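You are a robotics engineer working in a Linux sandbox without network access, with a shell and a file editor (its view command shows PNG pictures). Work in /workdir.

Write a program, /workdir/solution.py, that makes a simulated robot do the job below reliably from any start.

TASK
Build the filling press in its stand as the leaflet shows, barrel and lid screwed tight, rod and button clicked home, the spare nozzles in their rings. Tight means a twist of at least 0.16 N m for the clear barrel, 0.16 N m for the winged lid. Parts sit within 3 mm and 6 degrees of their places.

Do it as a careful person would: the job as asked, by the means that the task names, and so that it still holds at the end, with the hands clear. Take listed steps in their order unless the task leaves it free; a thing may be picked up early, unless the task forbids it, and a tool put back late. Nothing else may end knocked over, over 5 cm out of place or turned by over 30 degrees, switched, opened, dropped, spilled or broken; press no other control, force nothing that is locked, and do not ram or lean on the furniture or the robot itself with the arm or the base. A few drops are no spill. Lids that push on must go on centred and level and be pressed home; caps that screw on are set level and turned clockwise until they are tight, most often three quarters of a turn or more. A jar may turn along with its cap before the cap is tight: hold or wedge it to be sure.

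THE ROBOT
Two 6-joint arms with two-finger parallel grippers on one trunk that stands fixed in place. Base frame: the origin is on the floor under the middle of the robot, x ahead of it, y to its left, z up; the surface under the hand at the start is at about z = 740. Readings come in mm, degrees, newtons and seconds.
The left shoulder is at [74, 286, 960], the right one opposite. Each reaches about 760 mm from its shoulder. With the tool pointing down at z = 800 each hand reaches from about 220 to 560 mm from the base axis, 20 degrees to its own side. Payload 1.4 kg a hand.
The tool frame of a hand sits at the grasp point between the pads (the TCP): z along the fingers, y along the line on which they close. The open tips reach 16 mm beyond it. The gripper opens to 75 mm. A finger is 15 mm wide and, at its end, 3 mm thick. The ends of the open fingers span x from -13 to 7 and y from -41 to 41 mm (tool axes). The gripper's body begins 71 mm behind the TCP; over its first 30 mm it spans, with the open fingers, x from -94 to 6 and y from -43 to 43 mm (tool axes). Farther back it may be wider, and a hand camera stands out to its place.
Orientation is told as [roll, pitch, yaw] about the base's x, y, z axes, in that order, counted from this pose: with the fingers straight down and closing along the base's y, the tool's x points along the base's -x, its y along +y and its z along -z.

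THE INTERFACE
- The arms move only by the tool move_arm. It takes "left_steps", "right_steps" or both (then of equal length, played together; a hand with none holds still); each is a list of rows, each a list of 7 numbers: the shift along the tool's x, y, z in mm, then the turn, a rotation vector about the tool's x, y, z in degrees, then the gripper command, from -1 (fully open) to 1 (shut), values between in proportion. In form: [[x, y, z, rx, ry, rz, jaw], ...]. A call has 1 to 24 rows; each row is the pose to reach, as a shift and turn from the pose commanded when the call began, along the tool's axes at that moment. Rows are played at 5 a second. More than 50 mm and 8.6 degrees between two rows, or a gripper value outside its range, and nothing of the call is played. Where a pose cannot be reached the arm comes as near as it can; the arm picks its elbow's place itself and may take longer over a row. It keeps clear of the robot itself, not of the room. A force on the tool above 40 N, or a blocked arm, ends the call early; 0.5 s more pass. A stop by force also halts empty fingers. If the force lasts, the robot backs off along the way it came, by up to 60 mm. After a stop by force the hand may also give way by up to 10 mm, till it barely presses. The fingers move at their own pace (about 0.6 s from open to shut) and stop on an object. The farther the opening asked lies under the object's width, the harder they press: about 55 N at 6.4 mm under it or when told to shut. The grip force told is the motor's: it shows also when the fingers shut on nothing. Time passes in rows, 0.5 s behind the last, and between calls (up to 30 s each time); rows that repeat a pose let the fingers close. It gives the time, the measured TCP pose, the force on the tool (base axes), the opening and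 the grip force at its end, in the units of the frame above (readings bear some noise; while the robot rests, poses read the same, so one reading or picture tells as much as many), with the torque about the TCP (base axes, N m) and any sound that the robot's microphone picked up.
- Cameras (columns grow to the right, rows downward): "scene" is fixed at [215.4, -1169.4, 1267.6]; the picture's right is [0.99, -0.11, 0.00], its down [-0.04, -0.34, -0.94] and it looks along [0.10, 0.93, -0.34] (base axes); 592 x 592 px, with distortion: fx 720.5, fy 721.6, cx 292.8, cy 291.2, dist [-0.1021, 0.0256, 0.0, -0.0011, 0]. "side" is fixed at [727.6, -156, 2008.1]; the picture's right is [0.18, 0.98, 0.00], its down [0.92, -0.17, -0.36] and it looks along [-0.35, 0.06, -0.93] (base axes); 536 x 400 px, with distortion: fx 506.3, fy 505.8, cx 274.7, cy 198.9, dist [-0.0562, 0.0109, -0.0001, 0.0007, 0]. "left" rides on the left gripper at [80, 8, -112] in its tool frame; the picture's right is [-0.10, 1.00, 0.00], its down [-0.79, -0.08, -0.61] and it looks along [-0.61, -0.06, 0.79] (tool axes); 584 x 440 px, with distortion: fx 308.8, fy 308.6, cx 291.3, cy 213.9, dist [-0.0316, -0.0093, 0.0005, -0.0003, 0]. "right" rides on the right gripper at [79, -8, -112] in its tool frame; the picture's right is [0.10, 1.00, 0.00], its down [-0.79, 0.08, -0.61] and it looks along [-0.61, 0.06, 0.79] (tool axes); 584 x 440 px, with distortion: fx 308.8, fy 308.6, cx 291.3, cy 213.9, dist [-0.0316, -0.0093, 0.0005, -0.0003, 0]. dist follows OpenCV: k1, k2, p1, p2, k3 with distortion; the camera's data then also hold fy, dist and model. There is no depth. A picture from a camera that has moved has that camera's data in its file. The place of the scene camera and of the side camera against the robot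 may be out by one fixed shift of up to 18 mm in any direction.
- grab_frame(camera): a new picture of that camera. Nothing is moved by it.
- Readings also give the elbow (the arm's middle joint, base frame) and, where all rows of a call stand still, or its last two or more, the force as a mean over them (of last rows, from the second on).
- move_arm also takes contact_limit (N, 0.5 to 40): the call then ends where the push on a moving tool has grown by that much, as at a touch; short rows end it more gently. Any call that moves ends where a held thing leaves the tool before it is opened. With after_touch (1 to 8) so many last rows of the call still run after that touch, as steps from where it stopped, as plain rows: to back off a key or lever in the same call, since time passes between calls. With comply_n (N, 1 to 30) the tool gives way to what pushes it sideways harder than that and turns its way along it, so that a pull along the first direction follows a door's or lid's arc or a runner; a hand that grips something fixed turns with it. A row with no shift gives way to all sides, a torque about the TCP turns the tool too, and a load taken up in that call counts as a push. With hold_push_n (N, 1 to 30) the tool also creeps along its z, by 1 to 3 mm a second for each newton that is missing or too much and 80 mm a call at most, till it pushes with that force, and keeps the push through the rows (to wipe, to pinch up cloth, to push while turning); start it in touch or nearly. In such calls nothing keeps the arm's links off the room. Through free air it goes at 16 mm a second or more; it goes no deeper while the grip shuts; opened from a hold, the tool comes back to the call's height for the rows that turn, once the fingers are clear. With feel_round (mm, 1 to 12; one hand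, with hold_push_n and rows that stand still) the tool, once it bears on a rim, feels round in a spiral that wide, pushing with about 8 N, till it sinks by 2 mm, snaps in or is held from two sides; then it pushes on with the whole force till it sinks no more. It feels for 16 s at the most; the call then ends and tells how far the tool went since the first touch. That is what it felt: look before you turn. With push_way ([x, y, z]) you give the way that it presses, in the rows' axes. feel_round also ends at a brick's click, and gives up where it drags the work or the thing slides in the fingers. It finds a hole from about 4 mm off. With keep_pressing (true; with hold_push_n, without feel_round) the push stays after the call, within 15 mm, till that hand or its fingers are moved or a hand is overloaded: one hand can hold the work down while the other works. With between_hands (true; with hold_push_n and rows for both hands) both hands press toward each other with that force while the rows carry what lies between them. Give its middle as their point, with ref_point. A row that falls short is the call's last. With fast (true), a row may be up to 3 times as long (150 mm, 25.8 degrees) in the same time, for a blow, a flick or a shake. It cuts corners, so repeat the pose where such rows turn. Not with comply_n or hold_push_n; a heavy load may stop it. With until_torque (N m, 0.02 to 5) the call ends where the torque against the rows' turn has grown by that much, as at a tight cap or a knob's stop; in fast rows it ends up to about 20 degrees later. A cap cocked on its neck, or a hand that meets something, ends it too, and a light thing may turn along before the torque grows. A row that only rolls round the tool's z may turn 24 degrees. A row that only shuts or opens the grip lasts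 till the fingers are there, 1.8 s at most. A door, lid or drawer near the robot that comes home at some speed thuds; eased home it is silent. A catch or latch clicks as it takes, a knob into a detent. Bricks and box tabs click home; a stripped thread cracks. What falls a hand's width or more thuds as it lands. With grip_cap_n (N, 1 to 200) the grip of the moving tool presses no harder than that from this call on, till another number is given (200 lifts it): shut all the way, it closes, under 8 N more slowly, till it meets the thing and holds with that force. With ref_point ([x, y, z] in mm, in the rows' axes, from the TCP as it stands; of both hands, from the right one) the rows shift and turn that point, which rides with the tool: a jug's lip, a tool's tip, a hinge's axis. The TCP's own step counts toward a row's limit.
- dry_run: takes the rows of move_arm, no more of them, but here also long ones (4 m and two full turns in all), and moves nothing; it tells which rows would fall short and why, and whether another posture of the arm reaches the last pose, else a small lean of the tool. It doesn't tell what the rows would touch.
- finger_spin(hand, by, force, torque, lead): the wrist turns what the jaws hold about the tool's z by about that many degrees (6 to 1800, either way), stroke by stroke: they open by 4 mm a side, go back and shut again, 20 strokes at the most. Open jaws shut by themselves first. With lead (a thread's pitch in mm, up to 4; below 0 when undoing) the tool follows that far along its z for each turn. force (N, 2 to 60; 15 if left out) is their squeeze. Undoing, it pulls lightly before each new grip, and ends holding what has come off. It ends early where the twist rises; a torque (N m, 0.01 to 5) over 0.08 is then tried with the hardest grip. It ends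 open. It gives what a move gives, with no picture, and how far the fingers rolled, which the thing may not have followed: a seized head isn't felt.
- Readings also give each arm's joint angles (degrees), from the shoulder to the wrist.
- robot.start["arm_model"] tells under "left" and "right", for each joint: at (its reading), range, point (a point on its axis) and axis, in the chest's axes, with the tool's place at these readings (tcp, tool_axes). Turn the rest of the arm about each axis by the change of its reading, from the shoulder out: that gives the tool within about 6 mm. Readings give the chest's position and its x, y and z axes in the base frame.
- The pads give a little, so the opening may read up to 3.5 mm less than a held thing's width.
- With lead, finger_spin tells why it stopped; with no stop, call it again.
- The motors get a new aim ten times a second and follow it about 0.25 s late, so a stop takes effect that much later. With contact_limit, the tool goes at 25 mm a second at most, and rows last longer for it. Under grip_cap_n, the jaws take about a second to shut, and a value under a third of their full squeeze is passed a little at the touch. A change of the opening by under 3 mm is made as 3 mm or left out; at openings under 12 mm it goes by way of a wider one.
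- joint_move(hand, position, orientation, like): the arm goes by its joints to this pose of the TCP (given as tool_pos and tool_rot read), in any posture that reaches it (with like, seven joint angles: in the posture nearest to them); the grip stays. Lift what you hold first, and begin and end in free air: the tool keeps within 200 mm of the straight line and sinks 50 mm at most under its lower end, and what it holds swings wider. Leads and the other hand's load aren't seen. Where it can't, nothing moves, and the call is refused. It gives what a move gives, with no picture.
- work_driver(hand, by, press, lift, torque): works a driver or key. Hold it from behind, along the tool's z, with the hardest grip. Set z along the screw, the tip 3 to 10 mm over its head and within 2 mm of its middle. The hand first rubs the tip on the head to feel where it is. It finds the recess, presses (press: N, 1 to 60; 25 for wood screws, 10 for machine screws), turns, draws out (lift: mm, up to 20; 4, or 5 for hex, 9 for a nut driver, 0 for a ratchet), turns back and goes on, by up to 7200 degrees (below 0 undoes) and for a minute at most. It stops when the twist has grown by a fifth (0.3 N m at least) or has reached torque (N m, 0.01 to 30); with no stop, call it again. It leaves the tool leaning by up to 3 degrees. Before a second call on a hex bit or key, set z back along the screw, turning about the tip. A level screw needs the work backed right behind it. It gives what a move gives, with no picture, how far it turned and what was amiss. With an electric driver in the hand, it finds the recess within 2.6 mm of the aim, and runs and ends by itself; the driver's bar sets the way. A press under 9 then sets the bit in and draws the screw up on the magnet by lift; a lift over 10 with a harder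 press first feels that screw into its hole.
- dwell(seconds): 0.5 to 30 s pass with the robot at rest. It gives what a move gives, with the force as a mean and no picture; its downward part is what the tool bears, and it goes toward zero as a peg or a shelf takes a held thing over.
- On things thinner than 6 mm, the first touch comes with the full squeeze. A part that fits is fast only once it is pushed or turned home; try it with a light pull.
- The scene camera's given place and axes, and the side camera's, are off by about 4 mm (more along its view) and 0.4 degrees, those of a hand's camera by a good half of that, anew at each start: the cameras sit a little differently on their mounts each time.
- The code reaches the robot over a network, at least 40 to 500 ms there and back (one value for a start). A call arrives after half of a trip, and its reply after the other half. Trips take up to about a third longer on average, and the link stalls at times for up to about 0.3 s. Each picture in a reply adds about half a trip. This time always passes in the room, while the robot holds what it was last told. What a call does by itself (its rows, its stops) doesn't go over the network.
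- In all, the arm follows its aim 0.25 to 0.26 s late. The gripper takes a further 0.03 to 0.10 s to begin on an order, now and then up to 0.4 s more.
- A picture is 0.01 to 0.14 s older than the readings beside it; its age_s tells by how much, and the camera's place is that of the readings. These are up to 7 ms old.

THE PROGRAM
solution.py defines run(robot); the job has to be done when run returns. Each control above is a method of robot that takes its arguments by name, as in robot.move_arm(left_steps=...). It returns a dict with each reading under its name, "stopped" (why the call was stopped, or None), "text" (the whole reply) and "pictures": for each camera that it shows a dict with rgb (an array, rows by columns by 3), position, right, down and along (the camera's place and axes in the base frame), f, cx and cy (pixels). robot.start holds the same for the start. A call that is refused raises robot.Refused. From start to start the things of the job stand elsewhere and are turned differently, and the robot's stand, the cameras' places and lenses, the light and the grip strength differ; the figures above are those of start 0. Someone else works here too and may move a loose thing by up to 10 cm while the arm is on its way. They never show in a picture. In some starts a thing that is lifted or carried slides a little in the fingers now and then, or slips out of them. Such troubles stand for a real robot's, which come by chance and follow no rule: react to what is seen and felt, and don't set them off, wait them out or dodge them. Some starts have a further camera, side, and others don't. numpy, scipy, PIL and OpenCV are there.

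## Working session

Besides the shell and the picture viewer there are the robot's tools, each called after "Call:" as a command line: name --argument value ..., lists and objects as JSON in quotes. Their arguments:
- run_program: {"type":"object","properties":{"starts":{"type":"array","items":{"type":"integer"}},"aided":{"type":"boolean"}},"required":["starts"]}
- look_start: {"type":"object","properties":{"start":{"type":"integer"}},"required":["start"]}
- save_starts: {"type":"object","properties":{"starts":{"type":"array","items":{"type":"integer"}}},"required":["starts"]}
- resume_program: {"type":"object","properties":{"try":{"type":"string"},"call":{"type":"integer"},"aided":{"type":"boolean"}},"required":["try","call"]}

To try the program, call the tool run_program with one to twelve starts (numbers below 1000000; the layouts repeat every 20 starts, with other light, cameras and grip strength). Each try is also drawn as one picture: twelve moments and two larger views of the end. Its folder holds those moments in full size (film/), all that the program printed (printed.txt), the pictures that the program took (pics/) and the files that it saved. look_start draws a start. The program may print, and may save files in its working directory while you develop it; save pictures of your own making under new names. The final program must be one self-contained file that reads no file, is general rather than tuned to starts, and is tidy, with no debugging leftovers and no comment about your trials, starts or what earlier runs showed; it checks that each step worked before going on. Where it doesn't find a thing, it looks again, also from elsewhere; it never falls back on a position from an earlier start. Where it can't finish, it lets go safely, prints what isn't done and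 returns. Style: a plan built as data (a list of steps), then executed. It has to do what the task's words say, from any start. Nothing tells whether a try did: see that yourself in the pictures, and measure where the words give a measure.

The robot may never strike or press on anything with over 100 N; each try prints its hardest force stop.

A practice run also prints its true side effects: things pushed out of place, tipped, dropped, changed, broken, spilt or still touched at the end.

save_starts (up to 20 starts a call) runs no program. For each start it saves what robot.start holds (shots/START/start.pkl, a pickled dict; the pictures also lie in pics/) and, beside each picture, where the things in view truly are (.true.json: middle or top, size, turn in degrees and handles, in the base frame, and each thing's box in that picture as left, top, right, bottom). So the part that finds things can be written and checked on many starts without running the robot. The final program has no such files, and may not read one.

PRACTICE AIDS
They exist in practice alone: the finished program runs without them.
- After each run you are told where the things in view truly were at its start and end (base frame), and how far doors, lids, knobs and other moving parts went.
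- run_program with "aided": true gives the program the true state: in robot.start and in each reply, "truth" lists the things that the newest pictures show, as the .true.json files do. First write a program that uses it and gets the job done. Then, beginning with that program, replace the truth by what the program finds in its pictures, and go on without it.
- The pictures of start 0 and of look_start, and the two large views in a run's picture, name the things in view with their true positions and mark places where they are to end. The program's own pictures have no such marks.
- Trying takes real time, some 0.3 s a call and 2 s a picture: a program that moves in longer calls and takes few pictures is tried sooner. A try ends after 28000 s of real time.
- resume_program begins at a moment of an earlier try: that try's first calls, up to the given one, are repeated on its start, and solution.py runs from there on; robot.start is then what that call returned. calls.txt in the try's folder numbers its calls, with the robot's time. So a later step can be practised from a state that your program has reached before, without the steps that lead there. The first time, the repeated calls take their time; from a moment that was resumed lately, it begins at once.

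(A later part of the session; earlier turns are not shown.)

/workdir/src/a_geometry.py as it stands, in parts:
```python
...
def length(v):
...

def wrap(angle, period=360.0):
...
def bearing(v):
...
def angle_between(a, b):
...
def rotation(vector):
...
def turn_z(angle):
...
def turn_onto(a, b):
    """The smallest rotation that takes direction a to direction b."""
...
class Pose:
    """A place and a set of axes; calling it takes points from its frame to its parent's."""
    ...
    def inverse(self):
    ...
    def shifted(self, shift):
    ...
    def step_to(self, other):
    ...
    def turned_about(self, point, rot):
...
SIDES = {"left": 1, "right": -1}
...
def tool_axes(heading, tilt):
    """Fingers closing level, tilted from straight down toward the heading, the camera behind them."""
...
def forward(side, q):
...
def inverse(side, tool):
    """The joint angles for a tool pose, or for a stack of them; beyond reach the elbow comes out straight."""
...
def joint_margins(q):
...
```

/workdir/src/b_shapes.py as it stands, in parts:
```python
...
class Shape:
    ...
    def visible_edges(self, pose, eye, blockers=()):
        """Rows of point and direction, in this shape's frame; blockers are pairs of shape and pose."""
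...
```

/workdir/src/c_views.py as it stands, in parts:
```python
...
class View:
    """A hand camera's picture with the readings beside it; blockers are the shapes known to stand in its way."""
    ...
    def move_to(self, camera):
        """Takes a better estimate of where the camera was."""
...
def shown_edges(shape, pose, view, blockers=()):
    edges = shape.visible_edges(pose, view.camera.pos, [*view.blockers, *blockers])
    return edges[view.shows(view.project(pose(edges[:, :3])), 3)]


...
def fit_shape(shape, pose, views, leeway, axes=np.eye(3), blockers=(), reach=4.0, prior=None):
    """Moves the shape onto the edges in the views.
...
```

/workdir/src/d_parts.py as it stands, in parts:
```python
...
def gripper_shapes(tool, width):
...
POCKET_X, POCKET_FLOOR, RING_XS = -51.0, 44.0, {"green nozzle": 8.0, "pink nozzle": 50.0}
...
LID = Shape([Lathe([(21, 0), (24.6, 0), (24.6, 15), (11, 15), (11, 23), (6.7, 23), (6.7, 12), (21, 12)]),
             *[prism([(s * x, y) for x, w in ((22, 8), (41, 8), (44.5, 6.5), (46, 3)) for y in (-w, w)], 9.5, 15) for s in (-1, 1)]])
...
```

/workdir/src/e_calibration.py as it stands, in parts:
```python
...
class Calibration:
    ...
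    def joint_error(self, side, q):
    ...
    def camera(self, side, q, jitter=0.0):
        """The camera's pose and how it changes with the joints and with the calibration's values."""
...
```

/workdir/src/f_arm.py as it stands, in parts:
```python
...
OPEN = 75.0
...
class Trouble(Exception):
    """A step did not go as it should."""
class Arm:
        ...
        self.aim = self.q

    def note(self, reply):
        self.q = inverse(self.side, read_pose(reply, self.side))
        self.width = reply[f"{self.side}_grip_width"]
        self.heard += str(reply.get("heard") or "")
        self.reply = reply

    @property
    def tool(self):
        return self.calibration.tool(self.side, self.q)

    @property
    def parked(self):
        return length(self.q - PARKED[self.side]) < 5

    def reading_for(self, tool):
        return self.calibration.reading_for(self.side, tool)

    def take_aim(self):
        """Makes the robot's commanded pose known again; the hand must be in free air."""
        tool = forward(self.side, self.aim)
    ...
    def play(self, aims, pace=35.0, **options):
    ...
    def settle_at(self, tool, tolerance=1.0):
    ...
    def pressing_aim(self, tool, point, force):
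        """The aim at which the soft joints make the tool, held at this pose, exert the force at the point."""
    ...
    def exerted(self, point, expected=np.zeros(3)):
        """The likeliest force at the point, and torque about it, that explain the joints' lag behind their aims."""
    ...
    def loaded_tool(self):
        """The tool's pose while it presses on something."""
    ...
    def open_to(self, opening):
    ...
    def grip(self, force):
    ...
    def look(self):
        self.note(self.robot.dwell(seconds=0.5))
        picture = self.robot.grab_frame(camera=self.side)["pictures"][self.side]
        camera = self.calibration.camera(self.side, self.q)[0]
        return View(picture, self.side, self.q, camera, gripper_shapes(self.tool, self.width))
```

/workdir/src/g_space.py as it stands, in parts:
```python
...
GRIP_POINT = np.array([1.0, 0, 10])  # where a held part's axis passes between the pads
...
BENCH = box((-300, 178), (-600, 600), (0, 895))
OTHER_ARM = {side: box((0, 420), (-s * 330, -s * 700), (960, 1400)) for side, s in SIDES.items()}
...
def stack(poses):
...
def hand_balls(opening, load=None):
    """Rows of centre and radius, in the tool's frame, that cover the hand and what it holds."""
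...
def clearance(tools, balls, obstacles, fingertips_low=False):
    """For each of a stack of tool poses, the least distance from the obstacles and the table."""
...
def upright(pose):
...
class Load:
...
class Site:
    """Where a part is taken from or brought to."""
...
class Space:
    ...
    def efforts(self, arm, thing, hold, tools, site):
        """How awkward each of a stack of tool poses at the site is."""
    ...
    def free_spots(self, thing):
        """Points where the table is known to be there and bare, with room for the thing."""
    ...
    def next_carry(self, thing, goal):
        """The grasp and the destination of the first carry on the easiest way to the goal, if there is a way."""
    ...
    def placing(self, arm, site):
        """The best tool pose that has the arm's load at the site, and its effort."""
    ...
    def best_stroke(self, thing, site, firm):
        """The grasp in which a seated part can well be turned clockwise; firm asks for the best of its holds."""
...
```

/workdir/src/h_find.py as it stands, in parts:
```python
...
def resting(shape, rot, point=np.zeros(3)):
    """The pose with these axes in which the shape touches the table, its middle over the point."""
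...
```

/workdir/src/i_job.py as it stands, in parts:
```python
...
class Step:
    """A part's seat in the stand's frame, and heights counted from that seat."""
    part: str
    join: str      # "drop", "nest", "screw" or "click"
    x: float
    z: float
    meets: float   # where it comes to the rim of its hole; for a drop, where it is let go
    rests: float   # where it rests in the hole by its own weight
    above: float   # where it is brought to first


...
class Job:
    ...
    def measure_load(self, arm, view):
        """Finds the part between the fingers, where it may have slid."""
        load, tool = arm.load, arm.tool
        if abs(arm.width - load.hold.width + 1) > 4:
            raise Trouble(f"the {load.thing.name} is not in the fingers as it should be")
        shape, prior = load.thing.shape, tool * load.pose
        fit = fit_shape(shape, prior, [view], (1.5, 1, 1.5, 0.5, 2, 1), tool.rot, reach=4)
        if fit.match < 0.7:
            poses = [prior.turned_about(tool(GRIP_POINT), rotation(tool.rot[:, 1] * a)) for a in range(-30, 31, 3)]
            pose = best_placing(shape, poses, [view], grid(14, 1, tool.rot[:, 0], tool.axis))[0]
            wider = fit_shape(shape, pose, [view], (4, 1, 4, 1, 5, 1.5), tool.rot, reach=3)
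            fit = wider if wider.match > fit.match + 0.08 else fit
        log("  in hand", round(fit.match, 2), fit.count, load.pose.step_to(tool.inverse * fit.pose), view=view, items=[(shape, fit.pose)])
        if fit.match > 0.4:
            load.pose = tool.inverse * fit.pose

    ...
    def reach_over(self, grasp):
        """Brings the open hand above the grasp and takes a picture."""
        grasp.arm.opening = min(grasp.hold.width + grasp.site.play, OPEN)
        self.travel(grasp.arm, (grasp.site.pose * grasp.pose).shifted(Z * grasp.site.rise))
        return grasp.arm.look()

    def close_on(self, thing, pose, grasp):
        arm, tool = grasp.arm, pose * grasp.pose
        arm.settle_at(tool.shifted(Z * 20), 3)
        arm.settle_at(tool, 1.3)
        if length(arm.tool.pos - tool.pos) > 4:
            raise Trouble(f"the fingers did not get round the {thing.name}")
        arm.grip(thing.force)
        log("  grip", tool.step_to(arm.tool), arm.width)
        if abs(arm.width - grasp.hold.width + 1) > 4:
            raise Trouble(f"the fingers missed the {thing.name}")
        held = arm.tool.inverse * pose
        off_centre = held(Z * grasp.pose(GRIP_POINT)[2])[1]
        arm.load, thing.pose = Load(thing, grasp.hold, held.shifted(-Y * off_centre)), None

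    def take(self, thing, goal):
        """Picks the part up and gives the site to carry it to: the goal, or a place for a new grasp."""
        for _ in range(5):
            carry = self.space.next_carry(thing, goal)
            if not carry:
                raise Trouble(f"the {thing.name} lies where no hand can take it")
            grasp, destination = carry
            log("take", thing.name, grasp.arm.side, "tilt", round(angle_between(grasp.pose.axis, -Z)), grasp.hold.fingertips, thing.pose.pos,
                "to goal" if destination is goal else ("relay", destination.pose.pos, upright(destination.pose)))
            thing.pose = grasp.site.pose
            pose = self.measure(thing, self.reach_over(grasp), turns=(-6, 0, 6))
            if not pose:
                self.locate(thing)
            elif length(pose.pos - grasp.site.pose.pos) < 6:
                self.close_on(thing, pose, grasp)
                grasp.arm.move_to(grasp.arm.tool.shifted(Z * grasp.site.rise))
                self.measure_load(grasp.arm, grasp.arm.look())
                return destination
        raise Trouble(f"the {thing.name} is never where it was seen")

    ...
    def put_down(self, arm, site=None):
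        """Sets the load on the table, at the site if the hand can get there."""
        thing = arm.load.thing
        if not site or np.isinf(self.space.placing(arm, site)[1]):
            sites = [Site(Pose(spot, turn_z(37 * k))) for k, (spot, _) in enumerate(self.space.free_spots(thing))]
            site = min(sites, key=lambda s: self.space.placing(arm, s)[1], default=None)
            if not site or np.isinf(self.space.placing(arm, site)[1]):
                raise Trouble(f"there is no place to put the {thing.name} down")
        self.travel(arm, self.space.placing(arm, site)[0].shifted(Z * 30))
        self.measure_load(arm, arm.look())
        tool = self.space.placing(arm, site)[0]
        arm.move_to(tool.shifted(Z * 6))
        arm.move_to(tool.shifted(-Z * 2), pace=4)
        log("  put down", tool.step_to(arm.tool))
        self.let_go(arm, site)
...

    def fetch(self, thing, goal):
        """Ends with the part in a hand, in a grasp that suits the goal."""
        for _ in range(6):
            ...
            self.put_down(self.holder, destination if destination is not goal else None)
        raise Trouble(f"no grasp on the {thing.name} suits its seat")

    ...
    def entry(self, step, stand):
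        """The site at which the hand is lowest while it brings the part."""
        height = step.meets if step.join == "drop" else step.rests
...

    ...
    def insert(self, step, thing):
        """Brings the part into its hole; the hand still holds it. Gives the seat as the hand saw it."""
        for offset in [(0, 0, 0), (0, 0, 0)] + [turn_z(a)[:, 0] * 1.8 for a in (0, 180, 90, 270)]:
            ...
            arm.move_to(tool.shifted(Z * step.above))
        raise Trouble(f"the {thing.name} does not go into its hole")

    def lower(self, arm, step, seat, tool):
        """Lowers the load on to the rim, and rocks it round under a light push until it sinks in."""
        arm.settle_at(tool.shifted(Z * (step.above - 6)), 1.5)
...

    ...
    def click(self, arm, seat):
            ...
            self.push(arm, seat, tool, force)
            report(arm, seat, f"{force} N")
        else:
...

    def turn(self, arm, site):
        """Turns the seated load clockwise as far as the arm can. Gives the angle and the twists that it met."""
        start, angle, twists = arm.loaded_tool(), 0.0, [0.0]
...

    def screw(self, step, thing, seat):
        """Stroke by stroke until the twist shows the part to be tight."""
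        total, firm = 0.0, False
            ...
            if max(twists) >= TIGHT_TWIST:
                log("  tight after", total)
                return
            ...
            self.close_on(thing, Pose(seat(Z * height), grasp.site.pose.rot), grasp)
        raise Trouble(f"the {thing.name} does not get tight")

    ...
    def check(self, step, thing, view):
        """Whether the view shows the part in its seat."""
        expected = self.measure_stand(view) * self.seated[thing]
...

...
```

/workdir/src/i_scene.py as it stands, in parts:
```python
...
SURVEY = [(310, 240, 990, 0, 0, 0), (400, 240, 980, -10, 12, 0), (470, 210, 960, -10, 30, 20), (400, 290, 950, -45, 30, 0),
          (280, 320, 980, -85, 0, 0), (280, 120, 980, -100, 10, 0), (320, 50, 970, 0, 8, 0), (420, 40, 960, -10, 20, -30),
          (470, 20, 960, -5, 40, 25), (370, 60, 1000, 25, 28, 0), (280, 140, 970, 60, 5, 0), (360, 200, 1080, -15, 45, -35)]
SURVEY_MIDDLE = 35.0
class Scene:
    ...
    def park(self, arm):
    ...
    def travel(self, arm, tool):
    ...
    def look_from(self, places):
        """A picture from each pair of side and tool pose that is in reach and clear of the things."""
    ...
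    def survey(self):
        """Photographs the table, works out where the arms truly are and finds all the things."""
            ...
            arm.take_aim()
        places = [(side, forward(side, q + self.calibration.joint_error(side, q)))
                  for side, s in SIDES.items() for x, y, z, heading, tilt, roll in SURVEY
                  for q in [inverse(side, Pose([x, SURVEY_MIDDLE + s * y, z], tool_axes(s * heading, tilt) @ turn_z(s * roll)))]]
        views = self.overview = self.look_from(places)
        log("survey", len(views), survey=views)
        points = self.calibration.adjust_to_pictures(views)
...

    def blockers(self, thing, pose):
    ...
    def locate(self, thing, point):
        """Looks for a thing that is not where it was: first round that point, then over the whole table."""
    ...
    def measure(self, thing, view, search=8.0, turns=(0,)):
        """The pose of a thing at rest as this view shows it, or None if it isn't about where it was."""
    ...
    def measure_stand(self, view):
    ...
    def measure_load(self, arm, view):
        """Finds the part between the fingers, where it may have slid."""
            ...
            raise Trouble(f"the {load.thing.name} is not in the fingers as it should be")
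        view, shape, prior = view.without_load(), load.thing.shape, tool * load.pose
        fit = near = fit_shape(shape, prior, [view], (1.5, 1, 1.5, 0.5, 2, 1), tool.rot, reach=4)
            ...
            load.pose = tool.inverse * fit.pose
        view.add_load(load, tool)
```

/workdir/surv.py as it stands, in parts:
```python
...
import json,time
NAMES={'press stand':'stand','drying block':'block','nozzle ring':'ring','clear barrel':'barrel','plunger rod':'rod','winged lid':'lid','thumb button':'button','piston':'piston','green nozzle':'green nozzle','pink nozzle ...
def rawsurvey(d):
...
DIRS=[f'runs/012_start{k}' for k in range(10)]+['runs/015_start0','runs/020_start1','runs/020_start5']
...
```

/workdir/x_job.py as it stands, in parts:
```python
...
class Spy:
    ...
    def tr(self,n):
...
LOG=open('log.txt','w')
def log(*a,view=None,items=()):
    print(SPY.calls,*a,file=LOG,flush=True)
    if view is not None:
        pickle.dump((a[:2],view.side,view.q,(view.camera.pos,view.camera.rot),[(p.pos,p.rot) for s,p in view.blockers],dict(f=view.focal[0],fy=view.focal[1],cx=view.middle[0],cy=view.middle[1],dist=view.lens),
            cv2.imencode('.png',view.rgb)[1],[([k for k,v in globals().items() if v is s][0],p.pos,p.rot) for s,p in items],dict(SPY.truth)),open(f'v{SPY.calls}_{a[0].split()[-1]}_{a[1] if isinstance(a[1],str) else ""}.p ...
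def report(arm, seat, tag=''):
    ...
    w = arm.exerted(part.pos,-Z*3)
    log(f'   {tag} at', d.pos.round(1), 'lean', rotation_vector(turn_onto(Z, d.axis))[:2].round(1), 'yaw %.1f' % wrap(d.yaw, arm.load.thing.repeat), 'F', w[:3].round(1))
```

```bash
cd /workdir && python3 - <<'EOF'
p='src/i_scene.py'; s=open(p).read()
s=s.replace("""        places = [(side, forward(side, q + self.calibration.joint_error(side, q)))
                  for side, s in SIDES.items() for x, y, z, heading, tilt, roll in SURVEY
                  for q in [inverse(side, Pose([x, SURVEY_MIDDLE + s * y, z], tool_axes(s * heading, tilt) @ turn_z(s * roll)))]]
        views = self.overview = self.look_from(places)
""","""        views = self.overview = self.look_from([
            (side, Pose([x, SURVEY_MIDDLE + s * y, z], tool_axes(s * heading, tilt) @ turn_z(s * roll)))
            for side, s in SIDES.items() for x, y, z, heading, tilt, roll in SURVEY])
""")
s=s.replace("view, shape, prior = view.without_load(), load.thing.shape, tool * load.pose","shape, prior = load.thing.shape, tool * load.pose")
s=s.replace("        view.add_load(load, tool)\n","")
open(p,'w').write(s)
p='src/c_views.py'; s=open(p).read()
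s=s.replace("""    edges = shape.visible_edges(pose, view.camera.pos, [*view.blockers, *blockers])""","""    edges = shape.visible_edges(pose, view.camera.pos, [*(b for b in view.blockers if b[0] is not shape), *blockers])""")
open(p,'w').write(s)
p='src/f_arm.py'; s=open(p).read()
s=s.replace("""        return View(picture, self.side, self.q, camera, gripper_shapes(self.tool, self.width))""","""        held = [(self.load.thing.shape, self.tool * self.load.pose)] if self.load else []
        return View(picture, self.side, self.q, camera, gripper_shapes(self.tool, self.width) + held)""")
s=s.replace("""    def reading_for(self, tool):
        return self.calibration""","""    @property
    def holding(self):
        return self.load is not None and abs(self.width - self.load.hold.width + 1) < 4

    def reading_for(self, tool):
        return self.calibration""")
open(p,'w').write(s)
EOF
mv src/i_job.py bak/i_job_old.py; cat > src/j_job.py <<'EOF'
# ---------------------------------------------------------------- the job

@dataclass
class Step:
    """A part's seat in the stand's frame, and heights counted from that seat."""
    part: str
    join: str      # "drop", "nest", "screw" or "click"
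    x: float
    z: float
    meets: float   # where it comes to the rim of its hole; for a drop, where it is let go
    rests: float   # where it rests in the hole by its own weight
    above: float   # where it is brought to first


PLAN = [Step("green nozzle", "drop", RING_XS["green nozzle"], 20, meets=0, rests=0, above=38),
        Step("pink nozzle", "drop", RING_XS["pink nozzle"], 20, meets=0, rests=0, above=38),
        Step("ring", "nest", POCKET_X, 44, meets=6, rests=0, above=32),
        Step("yellow nozzle", "drop", POCKET_X, 23, meets=11, rests=0, above=48),
        Step("barrel", "screw", POCKET_X, 47, meets=12, rests=6, above=38),
        Step("piston", "drop", POCKET_X, 61, meets=77, rests=0, above=106),
        Step("rod", "click", POCKET_X, 72.7, meets=11, rests=1.5, above=86),
        Step("lid", "screw", POCKET_X, 136, meets=11, rests=6, above=56),
        Step("button", "click", POCKET_X, 171, meets=9.5, rests=1.5, above=30)]
ATTEMPTS = 6
LIGHT_PUSH = 3.0
CLICK_PUSHES = (6, 10, 14, 17, 20, 24)
RISING_TWIST, TIGHT_TWIST = 0.2, 0.4  # as the joints show them, with about 0.1 of friction
THREAD_PITCH = 3.0


class Job(Scene):
    """Takes the parts and fits them."""

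    @property
    def holder(self):
        return next((arm for arm in self.arms.values() if arm.load), None)

    # ------------------------------------------------------------ taking and putting down

    def reach_over(self, grasp):
        """Brings the open hand above the grasp and takes a picture."""
        grasp.arm.opening = min(grasp.hold.width + grasp.site.play, OPEN)
        self.travel(grasp.arm, (grasp.site.pose * grasp.pose).shifted(Z * grasp.site.rise))
        return grasp.arm.look()

    def close_on(self, thing, pose, grasp):
        arm, tool = grasp.arm, pose * grasp.pose
        arm.settle_at(tool.shifted(Z * 20), 3)
        arm.settle_at(tool, 1.3)
        if length(arm.tool.pos - tool.pos) > 4:
            raise Trouble(f"the fingers did not get round the {thing.name}")
        arm.grip(thing.force)
        log("  grip", tool.step_to(arm.tool), arm.width)
        held = arm.tool.inverse * pose
        off_centre = held(Z * grasp.pose(GRIP_POINT)[2])[1]
        arm.load, thing.pose = Load(thing, grasp.hold, held.shifted(-Y * off_centre)), None
        if not arm.holding:
            raise Trouble(f"the fingers missed the {thing.name}")

    def take(self, thing, goal):
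        """Picks the part up and gives the site to carry it to: the goal, or a place for a new grasp."""
        for _ in range(5):
            carry = self.space.next_carry(thing, goal)
            if not carry:
                raise Trouble(f"the {thing.name} lies where no hand can take it")
            grasp, destination = carry
            log("take", thing.name, grasp.arm.side, "tilt", round(bearing([-grasp.pose.axis[2], grasp.pose.rot[2, 0] * -1])), grasp.hold.fingertips, thing.pose.pos,
                "to goal" if destination is goal else ("relay", destination.pose.pos, upright(destination.pose)))
            thing.pose = grasp.site.pose
            pose = self.measure(thing, self.reach_over(grasp), turns=(-6, 0, 6))
            if not pose:
                self.locate(thing, thing.pose.pos)
            elif length(pose.pos - grasp.site.pose.pos) < 6:
                self.close_on(thing, pose, grasp)
                grasp.arm.move_to(grasp.arm.tool.shifted(Z * grasp.site.rise))
                self.measure_load(grasp.arm, grasp.arm.look())
                return destination
        raise Trouble(f"the {thing.name} is never where it was seen")

    def let_go(self, arm, site):
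        load = arm.load
        load.thing.pose, arm.load = arm.tool * load.pose, None
        arm.open_to(load.hold.width + site.play)
        arm.move_to(arm.tool.shifted(Z * site.rise))

    def put_down(self, arm, site=None):
        """Sets the load on the table, at the site if the hand can get there."""
        thing = arm.load.thing
        if not site or np.isinf(self.space.placing(arm, site)[1]):
            sites = [Site(Pose(spot, turn_z(37 * k))) for k, (spot, _) in enumerate(self.space.free_spots(thing))]
            site = min(sites, key=lambda s: self.space.placing(arm, s)[1], default=None)
            if not site or np.isinf(self.space.placing(arm, site)[1]):
                raise Trouble(f"there is no place to put the {thing.name} down")
        self.travel(arm, self.space.placing(arm, site)[0].shifted(Z * 30))
        self.measure_load(arm, arm.look())
        tool = self.space.placing(arm, site)[0]
        arm.move_to(tool.shifted(Z * 6))
        arm.move_to(tool.shifted(-Z * 2), pace=4)
        log("  put down", tool.step_to(arm.tool))
        self.let_go(arm, site)
        thing.pose = resting(thing.shape, turn_onto(thing.pose.axis, site.pose.axis) @ thing.pose.rot, thing.pose(thing.shape.centre))

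    def fetch(self, thing, goal):
        """Ends with the part in a hand, in a grasp that suits the goal."""
        for _ in range(6):
            destination = goal if self.holder else self.take(thing, goal)
            if destination is goal and self.suits(self.holder, goal):
                return self.holder
            self.put_down(self.holder, destination if destination is not goal else None)
        raise Trouble(f"no grasp on the {thing.name} suits its seat")

    def suits(self, arm, goal):
        load = arm.load
        fingertips = load.pose.inverse([(-5, 0, 15), (7, 0, 15)])[:, 2].min()
        too_low = load.thing.stands_well and fingertips < load.hold.fingertips - 3
        return not too_low and np.isfinite(self.space.placing(arm, goal)[1])

    # ------------------------------------------------------------ bringing a part into its hole

    def site(self, step, height, rise):
        pose = self.stand.pose * Pose([step.x, 0, step.z + height])
        touching = [self.stand] + [thing for thing, seat in self.seated.items() if seat.pos[0] == step.x]
        return Site(pose, rise, tuple(touching), 12, 3 if step.part == "barrel" else 1.5, 60 if step.part == "ring" else 15)

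    def entry(self, step):
        """The site at which the hand is lowest while it brings the part."""
        height = step.meets if step.join == "drop" else step.rests
        return self.site(step, height, step.above - height)

    def seat(self, step, thing, height):
        """Notes that the part is in its hole, so far above its seat."""
        pose = thing.pose or self.holder.tool * self.holder.load.pose
        self.seated[thing] = Pose([step.x, 0, step.z + height], turn_z(pose.yaw - self.stand.pose.yaw))
        thing.pose = thing.pose and self.stand.pose * self.seated[thing]

    def insert(self, step, thing):
        """Brings the part into its hole; the hand still holds it."""
        for offset in [(0, 0, 0), (0, 0, 0)] + [turn_z(a)[:, 0] * 1.8 for a in (0, 180, 90, 270)]:
            site = self.entry(step)
            arm = self.fetch(thing, site)
            tool = self.space.placing(arm, site)[0].shifted(Z * site.rise)
            if length(tool.step_to(arm.tool)) > 8:
                self.travel(arm, tool)
            view = arm.look()
            self.measure_load(arm, view)
            seat = self.measure_stand(view) * Pose([step.x, 0, step.z])
            if not self.suits(arm, self.entry(step)):
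                continue
            tools = [seat * Pose(rot=turn_z(a)) * arm.load.pose.inverse for a in range(0, 360, site.turn_step)]
            tool = min(tools, key=lambda t: length(t.step_to(arm.tool)[3:])).shifted(offset)
            if self.lower(arm, step, seat, tool):
                self.seat(step, thing, step.rests)
                return
            arm.play([arm.q])
            arm.move_to(tool.shifted(Z * step.above))
        raise Trouble(f"the {thing.name} does not go into its hole")

    def lower(self, arm, step, seat, tool):
        """Lowers the load on to the rim, and rocks it round under a light push until it sinks in."""
        def height():
            return (seat.inverse * arm.loaded_tool() * arm.load.pose).pos[2]

        arm.settle_at(tool.shifted(Z * (step.above - 6)), 1.5)
        arm.settle_at(tool.shifted(Z * (step.meets + (14 if step.join == "drop" else 5))))
        report(arm, seat, "over")
        if step.join == "drop":
            arm.move_to(tool.shifted(Z * step.meets), pace=4)
            report(arm, seat, "lowered")
            return height() < step.meets + 3.5
        arm.move_to(tool.shifted(Z * (step.meets - 3)), pace=3)
        report(arm, seat, "touch")
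        for lean in (4, 6):
            point = seat(Z * (step.meets - 2))
            angles = np.arange(0, 541, 30)
            ramp = np.minimum(1, np.minimum(angles, angles[-1] - angles) / 90)
            rocked = [tool.shifted(Z * (step.meets - 2)).turned_about(point, rotation(turn_z(a)[:, 0] * lean * r)) for a, r in zip(angles, ramp)]
            arm.play([arm.pressing_aim(t, point, -Z * LIGHT_PUSH * min(1, (k + 1) / 3)) for k, t in enumerate(rocked)])
            report(arm, seat, "rocked")
            if height() < (step.meets + step.rests) / 2:
                self.push(arm, LIGHT_PUSH)
                report(arm, seat, "pushed")
                return True
        return False

    # ------------------------------------------------------------ making it fast

    def push(self, arm, force):
        """Presses the load straight down where it is."""
        part = arm.loaded_tool() * arm.load.pose
        tool = arm.loaded_tool().turned_about(part.pos, turn_onto(part.axis, Z))
        arm.play([arm.pressing_aim(tool, part.pos, -Z * force)] * 2)

    def take_seated(self, step, thing, firm=False):
        """Grips a part that is in its hole, so that it can be turned."""
        height = self.seated[thing].pos[2] - step.z
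        for _ in range(3):
            grasp = self.space.best_stroke(thing, replace(self.site(step, height, 40), pose=thing.pose), firm)
            if not grasp:
                break
            log("  stroke", grasp.arm.side, round(angle_between(grasp.pose.axis, -Z)), grasp.hold.fingertips)
            view = self.reach_over(grasp)
            stand = self.measure_stand(view)
            if thing.shape is LID:
                self.measure(thing, view, 2, range(-45, 46, 5))
                self.seat(step, thing, height)
            if abs(wrap(thing.pose.yaw - grasp.site.pose.yaw)) < 8:
                self.close_on(thing, stand * self.seated[thing], grasp)
                return grasp.arm
        raise Trouble(f"no hand can get at the {thing.name}")

    def release(self, step, thing, height):
        arm = self.holder
        if step.join != "drop":
            arm.play([arm.q])
        self.let_go(arm, self.site(step, height, 29 if step.part == "piston" else 40))
        self.seat(step, thing, height)

    def click(self, step, thing):
        arm = self.holder or self.take_seated(step, thing)
        for force in CLICK_PUSHES:
            if not arm.clicked:
                self.push(arm, force)
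                report(arm, self.stand.pose * Pose([step.x, 0, step.z]), f"{force} N")
        self.push(arm, LIGHT_PUSH)
        if not arm.clicked:
            raise Trouble(f"the {thing.name} does not click")

    def turn(self, arm, site):
        """Turns the seated load clockwise as far as the arm can. Gives the angle and the twists that it met."""
        start, angle, twists = arm.loaded_tool(), 0.0, [0.0]
        axis = (start * arm.load.pose).pos
        while max(twists) < TIGHT_TWIST and sum(twist > RISING_TWIST for twist in twists) < 5:
            further = 8 if twists[-1] > RISING_TWIST else 20
            tools = [start.turned_about(axis, turn_z(-a)).shifted(-Z * a * THREAD_PITCH / 360) for a in np.linspace(angle, angle + further, 5)[1:]]
            if np.isinf(self.space.efforts(arm, arm.load.thing, arm.load.hold, stack(tools), site)).any():
                break
            arm.play([arm.pressing_aim(tool, axis, -Z * LIGHT_PUSH) for tool in tools])
            angle += further
            twists.append(-arm.exerted(axis, -Z * LIGHT_PUSH)[5])
        log("  turned", angle, np.array(twists[1:]))
        return angle, twists

    def screw(self, step, thing):
        """Stroke by stroke until the twist shows the part to be tight."""
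        firm, total = False, 0
        for _ in range(30):
            arm, height = self.holder or self.take_seated(step, thing, firm), self.seated[thing].pos[2] - step.z
            angle, twists = self.turn(arm, self.site(step, height, 40))
            total += angle
            if max(twists) >= TIGHT_TWIST:
                log("  tight after", total)
                return
            firm = max(twists) > RISING_TWIST
            self.release(step, thing, max(0.0, height - angle * THREAD_PITCH / 360))
        raise Trouble(f"the {thing.name} does not get tight")

    # ------------------------------------------------------------ the steps

    def check(self, step, thing, view):
        """Whether the view shows the part in its seat."""
        expected = self.measure_stand(view) * self.seated[thing]
        fit = fit_shape(thing.shape, expected, [view], (1, 1, 3, 2, 2, 10), blockers=self.blockers(thing, expected), reach=6)
        log("  check", thing.name, round(fit.match, 2), fit.count, expected.step_to(fit.pose), view=view, items=[(thing.shape, fit.pose)])

    def fit_part(self, step):
        thing = self.things[step.part]
        if thing not in self.seated:
            self.insert(step, thing)
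        if step.join == "screw":
            self.screw(step, thing)
        elif step.join == "click":
            self.click(step, thing)
        if self.holder:
            self.release(step, thing, 0.0)
        arm = next(a for a in self.arms.values() if not a.parked)
        self.check(step, thing, arm.look())

    def recover(self, step):
        """Gets the hands into free air, and finds the part again if it got away."""
        thing, lost = self.things[step.part], False
        for arm in self.arms.values():
            if arm.parked and not arm.load:
                continue
            arm.play([arm.q] * 2)
            if arm.load and thing in self.seated:
                self.release(step, thing, self.seated[thing].pos[2] - step.z)
            elif arm.load and not arm.holding:
                thing.pose, arm.load, lost = arm.tool * arm.load.pose, None, True
            if not arm.load:
                arm.open_to(arm.width + 12)
            tools = [arm.tool.shifted(Z * up) for up in (50, 30, 15, 0)]
            arm.move_to(next((t for t in tools if joint_margins(arm.reading_for(t)).min() > 1), arm.tool))
            arm.take_aim()
        if lost:
            self.locate(thing, thing.pose.pos)

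    def carry_out(self, step):
        for arm in self.arms.values():
            arm.heard = ""
        for attempt in range(ATTEMPTS):
            try:
                if attempt:
                    self.recover(step)
                return self.fit_part(step)
            except Trouble as trouble:
                print(f"{step.part}: {trouble}")
                log("TROUBLE", trouble)
        raise Trouble(f"the {step.part} could not be fitted")

    def stand_clear(self):
        if self.holder:
            self.put_down(self.holder)
        for arm in self.arms.values():
            self.park(arm)


def run(robot):
    job, to_do = Job(robot), list(PLAN)
    try:
        job.survey()
        while to_do:
            log("=====", to_do[0].part)
            job.carry_out(to_do[0])
            log("truth", SPY.tr(to_do[0].part))
            to_do.pop(0)
    except (Trouble, robot.Refused) as trouble:
        print(f"Stopped: {trouble}. Not done: {', '.join(step.part for step in to_do)}.")
    try:
        job.stand_clear()
    except (Trouble, robot.Refused) as trouble:
        print(f"The hands could not be drawn back: {trouble}.")
    if not to_do:
        print("The filling press is built.")
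EOF
python3 - <<'EOF'
p='/workdir/src/f_arm.py'; s=open(p).read()
s=s.replace("""    def reading_for(self, tool):
        return self.calibration""","""    @property
    def clicked(self):
        return "snap" in self.heard or "click" in self.heard

    def reading_for(self, tool):
        return self.calibration""")
open(p,'w').write(s)
p='/workdir/x_job.py'; s=open(p).read()
s=s.replace("def log(*a,view=None,items=()):\n    print(SPY.calls,*a,file=LOG,flush=True)\n","""def packv(view): return (view.side,view.q,(view.camera.pos,view.camera.rot),[(p.pos,p.rot) for s,p in view.blockers[:3]],dict(f=view.focal[0],fy=view.focal[1],cx=view.middle[0],cy=view.middle[1],dist=view.lens),cv2.imencode('.png',view.rgb)[1])
def log(*a,view=None,items=(),survey=None):
    print(SPY.calls,*a,file=LOG,flush=True)
    if survey is not None: pickle.dump(([packv(v) for v in survey],SPY.start if a[0]=='survey' else None,dict(SPY.truth)),open(f's{SPY.calls}.pkl','wb'))
""")
s=s.replace("""(view.camera.pos,view.camera.rot),[(p.pos,p.rot) for s,p in view.blockers],dict""","""(view.camera.pos,view.camera.rot),[(p.pos,p.rot) for s,p in view.blockers[:3]],dict""")
s=s.replace("arm.load.thing.repeat","arm.load.thing.period or 15")
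s+='''_run=run
def run(robot):
    t0=time.time()
    try: _run(Spy(robot))
    except Exception as e: log(traceback.format_exc()); print('CRASH',repr(e))
    print('calls',SPY.calls,'real',round(time.time()-t0),'cpu',round(time.process_time()))
'''
open(p,'w').write(s)
EOF
./mk.sh x_job.py && cat > t15.py <<'EOF'
from surv import *
cal,V,T=rawsurvey(DIRS[0])
for side,s in SIDES.items():
    print([round(joint_margins(cal.reading_for(side,Pose([x, SURVEY_MIDDLE + s * y, z], tool_axes(s * heading, tilt) @ turn_z(s * roll)))).min()) for x, y, z, heading, tilt, roll in SURVEY])
    print(clearance(stack([Pose([x, SURVEY_MIDDLE + s * y, z], tool_axes(s * heading, tilt) @ turn_z(s * roll)) for x, y, z, heading, tilt, roll in SURVEY]),hand_balls(75),[BENCH,OTHER_ARM[side]]))
EOF
python3 t15.py
```

```text
[10, 22, 49, 38, 12, 16, 18, 32, 54, 20, 15, 41]
[124.   149.92 149.49 105.41  69.7   68.95 125.31 118.55 139.9  138.33  64.01 168.09]
[10, 21, 47, 44, 12, 17, 13, 26, 45, 11, 13, 42]
[124.   149.92 149.49 105.41  69.7   68.95 125.31 118.55 139.9  138.33  64.01 168.09]
```

Call:
run_program --starts '[0,1,3,5]' --aided true

```text
start 0: the program ran to its end; ended at 838 s after 541 calls; force stops 0; side effects: none; picture: runs/021_start0/film.png
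truly, at the start (base frame, mm): press stand middle [446.0, -48.0, 765.0], turned 84.0 degrees; nozzle ring middle [353.0, -226.0, 747.0], turned -128.0 degrees; pink nozzle middle [250.0, 192.0, 759.0], turned -4.0 degrees; yellow nozzle middle [358.0, 189.0, 759.0], turned 24.0 degrees; green nozzle middle [426.0, 105.0, 759.0], turned -93.0 degrees; piston middle [510.0, -185.0, 751.0], turned -85.0 degrees; clear barrel middle [517.0, -280.0, 760.0], turned -174.0 degrees; plunger rod middle [227.0, -50.0, 798.0], turned -103.0 degrees; winged lid middle [230.0, -279.0, 751.0], turned 124.0 degrees; thumb button middle [329.0, -7.0, 752.0], turned 128.0 degrees; drying block middle [242.0, 14.0, 756.0], turned -103.0 degrees; green felt pen middle [347.0, 364.0, 758.0], turned -90.0 degrees; leaflet middle [689.0, 11.0, 873.0], turned -76.0 degrees; pen rest middle [347.0, 359.0, 749.0], turned -90.0 degrees; thumb nut middle [422.0, 370.0, 747.0], turned -90.0 degrees; crank handle middle [247.0, 410.0, 756.0], turned -90.0 degrees
truly, at the end (base frame, mm): press stand middle [446.0, -48.0, 765.0], turned 82.0 degrees; nozzle ring middle [440.0, -88.0, 791.0], turned -101.0 degrees; pink nozzle middle [454.0, 12.0, 779.0], turned 116.0 degrees; yellow nozzle middle [440.0, -89.0, 782.0], turned -26.0 degrees; green nozzle middle [448.0, -29.0, 779.0], turned -120.0 degrees; piston middle [440.0, -88.0, 812.0], turned -90.0 degrees; clear barrel middle [440.0, -88.0, 837.0], turned 85.0 degrees; plunger rod middle [231.0, -52.0, 798.0], turned -103.0 degrees; winged lid middle [230.0, -279.0, 751.0], turned 124.0 degrees; thumb button middle [329.0, -7.0, 752.0], turned 128.0 degrees; crank handle middle [247.0, 410.0, 756.0], turned -90.0 degrees; rubber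 chuck middle [247.0, 475.0, 750.0], turned -90.0 degrees; small wheel middle [327.0, 475.0, 754.0], turned -90.0 degrees; green felt pen middle [347.0, 364.0, 758.0], turned -90.0 degrees; drive wheel middle [302.0, 570.0, 753.0], turned -90.0 degrees; pen rest middle [347.0, 359.0, 749.0], turned -90.0 degrees
rod: the right arm was stopped: stopped in row 6 (right hand): the held thing left the tool; the commanded pose is now the measured one
rod: the rod is nowhere to be seen
rod: the rod lies where no hand can take it
rod: the rod lies where no hand can take it
rod: the rod lies where no hand can take it
rod: the rod lies where no hand can take it
Stopped: the rod could not be fitted. Not done: rod, lid, button.
calls 541 real 611 cpu 107

start 1: the program ran to its end; ended at 2804 s after 1927 calls; force stops 0; side effects: fp ring on the floor; fp yellow on the floor; picture: runs/021_start1/film.png
truly, at the start (base frame, mm): press stand middle [489.0, 44.0, 765.0], turned 75.0 degrees; nozzle ring middle [265.0, -79.0, 747.0], turned -45.0 degrees; pink nozzle middle [379.0, 206.0, 759.0], turned 13.0 degrees; yellow nozzle middle [351.0, -82.0, 759.0], turned 92.0 degrees; green nozzle middle [368.0, 17.0, 759.0], turned -1.0 degrees; piston middle [378.0, 103.0, 751.0], turned -94.0 degrees; clear barrel middle [504.0, -146.0, 760.0], turned -110.0 degrees; plunger rod middle [242.0, 30.0, 798.0], turned -88.0 degrees; winged lid middle [364.0, -193.0, 751.0], turned -114.0 degrees; thumb button middle [524.0, 228.0, 752.0], turned 157.0 degrees; drying block middle [240.0, 96.0, 756.0], turned -88.0 degrees; green felt pen middle [347.0, 414.0, 758.0], turned -90.0 degrees; pen rest middle [347.0, 409.0, 749.0], turned -90.0 degrees;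 thumb nut middle [422.0, 420.0, 747.0], turned -90.0 degrees; purple pen holder middle [490.0, 415.0, 782.0], turned -90.0 degrees; crank handle middle [247.0, 460.0, 756.0], turned -90.0 degrees
truly, at the end (base frame, mm): press stand middle [489.0, 44.0, 765.0], turned 75.0 degrees; nozzle ring middle [321.0, -336.0, 7.0], turned -59.0 degrees; pink nozzle middle [505.0, 103.0, 779.0], turned 91.0 degrees; yellow nozzle middle [292.0, -289.0, 11.0], turned -7.0 degrees; green nozzle middle [495.0, 63.0, 779.0], turned 150.0 degrees; piston middle [378.0, 103.0, 751.0], turned -94.0 degrees; clear barrel middle [473.0, 7.0, 834.0], turned 87.0 degrees; plunger rod middle [242.0, 30.0, 798.0], turned -88.0 degrees; winged lid middle [364.0, -193.0, 751.0], turned -114.0 degrees; thumb button middle [524.0, 228.0, 752.0], turned 157.0 degrees; crank handle middle [247.0, 460.0, 756.0], turned -90.0 degrees; green felt pen middle [347.0, 414.0, 758.0], turned -90.0 degrees; rubber chuck middle [247.0, 525.0, 750.0], turned -90.0 degrees; small wheel middle [327.0, 525.0, 754.0], turned -90.0 degrees; pen rest middle [347.0, 409.0, 749.0], turned -90.0 degrees; thumb nut middle [422.0, 420.0, 747.0], turned -90.0 degrees
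green nozzle: the green nozzle is nowhere to be seen
green nozzle: the green nozzle is nowhere to be seen
barrel: the barrel is nowhere to be seen
barrel: the barrel is nowhere to be seen
barrel: the barrel is nowhere to be seen
barrel: the fingers did not get round the barrel
barrel: the fingers did not get round the barrel
barrel: the fingers did not get round the barrel
Stopped: the barrel could not be fitted. Not done: barrel, piston, rod, lid, button.
calls 1927 real 1596 cpu 203

start 3: the program ran to its end; ended at 2940 s after 1802 calls; force stops 0; side effects: none; picture: runs/021_start3/film.png
truly, at the start (base frame, mm): press stand middle [516.0, 73.0, 765.0], turned -107.0 degrees; nozzle ring middle [451.0, -144.0, 747.0], turned -158.0 degrees; pink nozzle middle [272.0, -19.0, 759.0], turned -70.0 degrees; yellow nozzle middle [347.0, 10.0, 759.0], turned -174.0 degrees; green nozzle middle [298.0, -84.0, 759.0], turned -71.0 degrees; piston middle [479.0, -266.0, 751.0], turned -138.0 degrees; clear barrel middle [618.0, -199.0, 760.0], turned -172.0 degrees; plunger rod middle [337.0, 81.0, 798.0], turned -77.0 degrees; winged lid middle [312.0, -178.0, 751.0], turned 71.0 degrees; thumb button middle [455.0, 234.0, 752.0], turned -120.0 degrees; crank handle middle [297.0, 460.0, 756.0], turned -90.0 degrees; rubber chuck middle [297.0, 525.0, 750.0], turned -90.0 degrees; green felt pen middle [397.0, 414.0, 758.0], turned -90.0 degrees; pen rest middle [397.0, 409.0, 749.0], turned -90.0 degrees; small wheel middle [377.0, 525.0, 754.0], turned -90.0 degrees; thumb nut middle [472.0, 420.0, 747.0], turned -90.0 degrees
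truly, at the end (base frame, mm): press stand middle [516.0, 74.0, 765.0], turned -107.0 degrees; nozzle ring middle [255.0, 132.0, 747.0], turned 129.0 degrees; pink nozzle middle [498.0, 16.0, 779.0], turned -93.0 degrees; yellow nozzle middle [265.0, 88.0, 751.0], turned 123.0 degrees; green nozzle middle [510.0, 56.0, 779.0], turned -32.0 degrees; piston middle [479.0, -266.0, 751.0], turned -138.0 degrees; clear barrel middle [525.0, 109.0, 834.0], turned -48.0 degrees; plunger rod middle [337.0, 81.0, 798.0], turned -77.0 degrees; winged lid middle [312.0, -178.0, 751.0], turned 71.0 degrees; thumb button middle [455.0, 234.0, 752.0], turned -120.0 degrees; leaflet middle [761.0, 98.0, 873.0], turned -93.0 degrees; drying block middle [323.0, 145.0, 756.0], turned -77.0 degrees; purple pen holder middle [540.0, 415.0, 782.0], turned -90.0 degrees; thumb nut middle [472.0, 420.0, 747.0], turned -90.0 degrees; green felt pen middle [397.0, 414.0, 758.0], turned -90.0 degrees; pen rest middle [397.0, 409.0, 749.0], turned -90.0 degrees
barrel: the fingers did not get round the barrel
barrel: the left arm finds no clear way
barrel: the left arm finds no clear way
barrel: the fingers did not get round the barrel
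barrel: the barrel does not get tight
barrel: the left arm finds no clear way
Stopped: the barrel could not be fitted. Not done: barrel, piston, rod, lid, button.
The hands could not be drawn back: the left arm finds no clear way.
calls 1802 real 1715 cpu 107

start 5: the program ran to its end; ended at 1931 s after 1168 calls; force stops 0; side effects: none; picture: runs/021_start5/film.png
truly, at the start (base frame, mm): press stand middle [577.0, -15.0, 765.0], turned -90.0 degrees; nozzle ring middle [472.0, 74.0, 747.0], turned 149.0 degrees; pink nozzle middle [608.0, 182.0, 759.0], turned 43.0 degrees; yellow nozzle middle [517.0, 266.0, 759.0], turned 42.0 degrees; green nozzle middle [313.0, 134.0, 759.0], turned 20.0 degrees; piston middle [502.0, -185.0, 751.0], turned 2.0 degrees; clear barrel middle [363.0, 4.0, 760.0], turned -10.0 degrees; plunger rod middle [393.0, 89.0, 798.0], turned -82.0 degrees; winged lid middle [385.0, -105.0, 751.0], turned -174.0 degrees; thumb button middle [673.0, -97.0, 752.0], turned -4.0 degrees; drying block middle [383.0, 154.0, 756.0], turned -82.0 degrees; green felt pen middle [447.0, 414.0, 758.0], turned -90.0 degrees; crank handle middle [347.0, 460.0, 756.0], turned -90.0 degrees; pen rest middle [447.0, 409.0, 749.0], turned -90.0 degrees; thumb nut middle [522.0, 420.0, 747.0], turned -90.0 degrees; rubber chuck middle [347.0, 525.0, 750.0], turned -90.0 degrees
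truly, at the end (base frame, mm): press stand middle [577.0, -15.0, 765.0], turned -90.0 degrees; nozzle ring middle [577.0, 25.0, 791.0], turned 148.0 degrees; pink nozzle middle [576.0, -77.0, 779.0], turned 0.0 degrees; yellow nozzle middle [577.0, 25.0, 782.0], turned -14.0 degrees; green nozzle middle [576.0, -34.0, 779.0], turned 76.0 degrees; piston middle [577.0, 25.0, 812.0], turned 11.0 degrees; clear barrel middle [577.0, 25.0, 837.0], turned -124.0 degrees; plunger rod middle [577.0, 25.0, 867.0], turned -81.0 degrees; winged lid middle [577.0, 25.0, 888.0], turned 141.0 degrees; thumb button middle [673.0, -97.0, 752.0], turned -4.0 degrees; crank handle middle [347.0, 460.0, 756.0], turned -90.0 degrees; rubber chuck middle [347.0, 525.0, 750.0], turned -90.0 degrees; green felt pen middle [447.0, 414.0, 758.0], turned -90.0 degrees; small wheel middle [427.0, 525.0, 754.0], turned -90.0 degrees; pen rest middle [447.0, 409.0, 749.0], turned -90.0 degrees; drive wheel middle [402.0, 620.0, 753.0], turned -90.0 degrees
green nozzle: the fingers missed the green nozzle
lid: the stand was not seen where it had been
lid: the stand was not seen where it had been
lid: the stand was not seen where it had been
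lid: the stand was not seen where it had been
lid: the stand was not seen where it had been
lid: the stand was not seen where it had been
Stopped: the lid could not be fitted. Not done: lid, button.
calls 1168 real 1225 cpu 251
```

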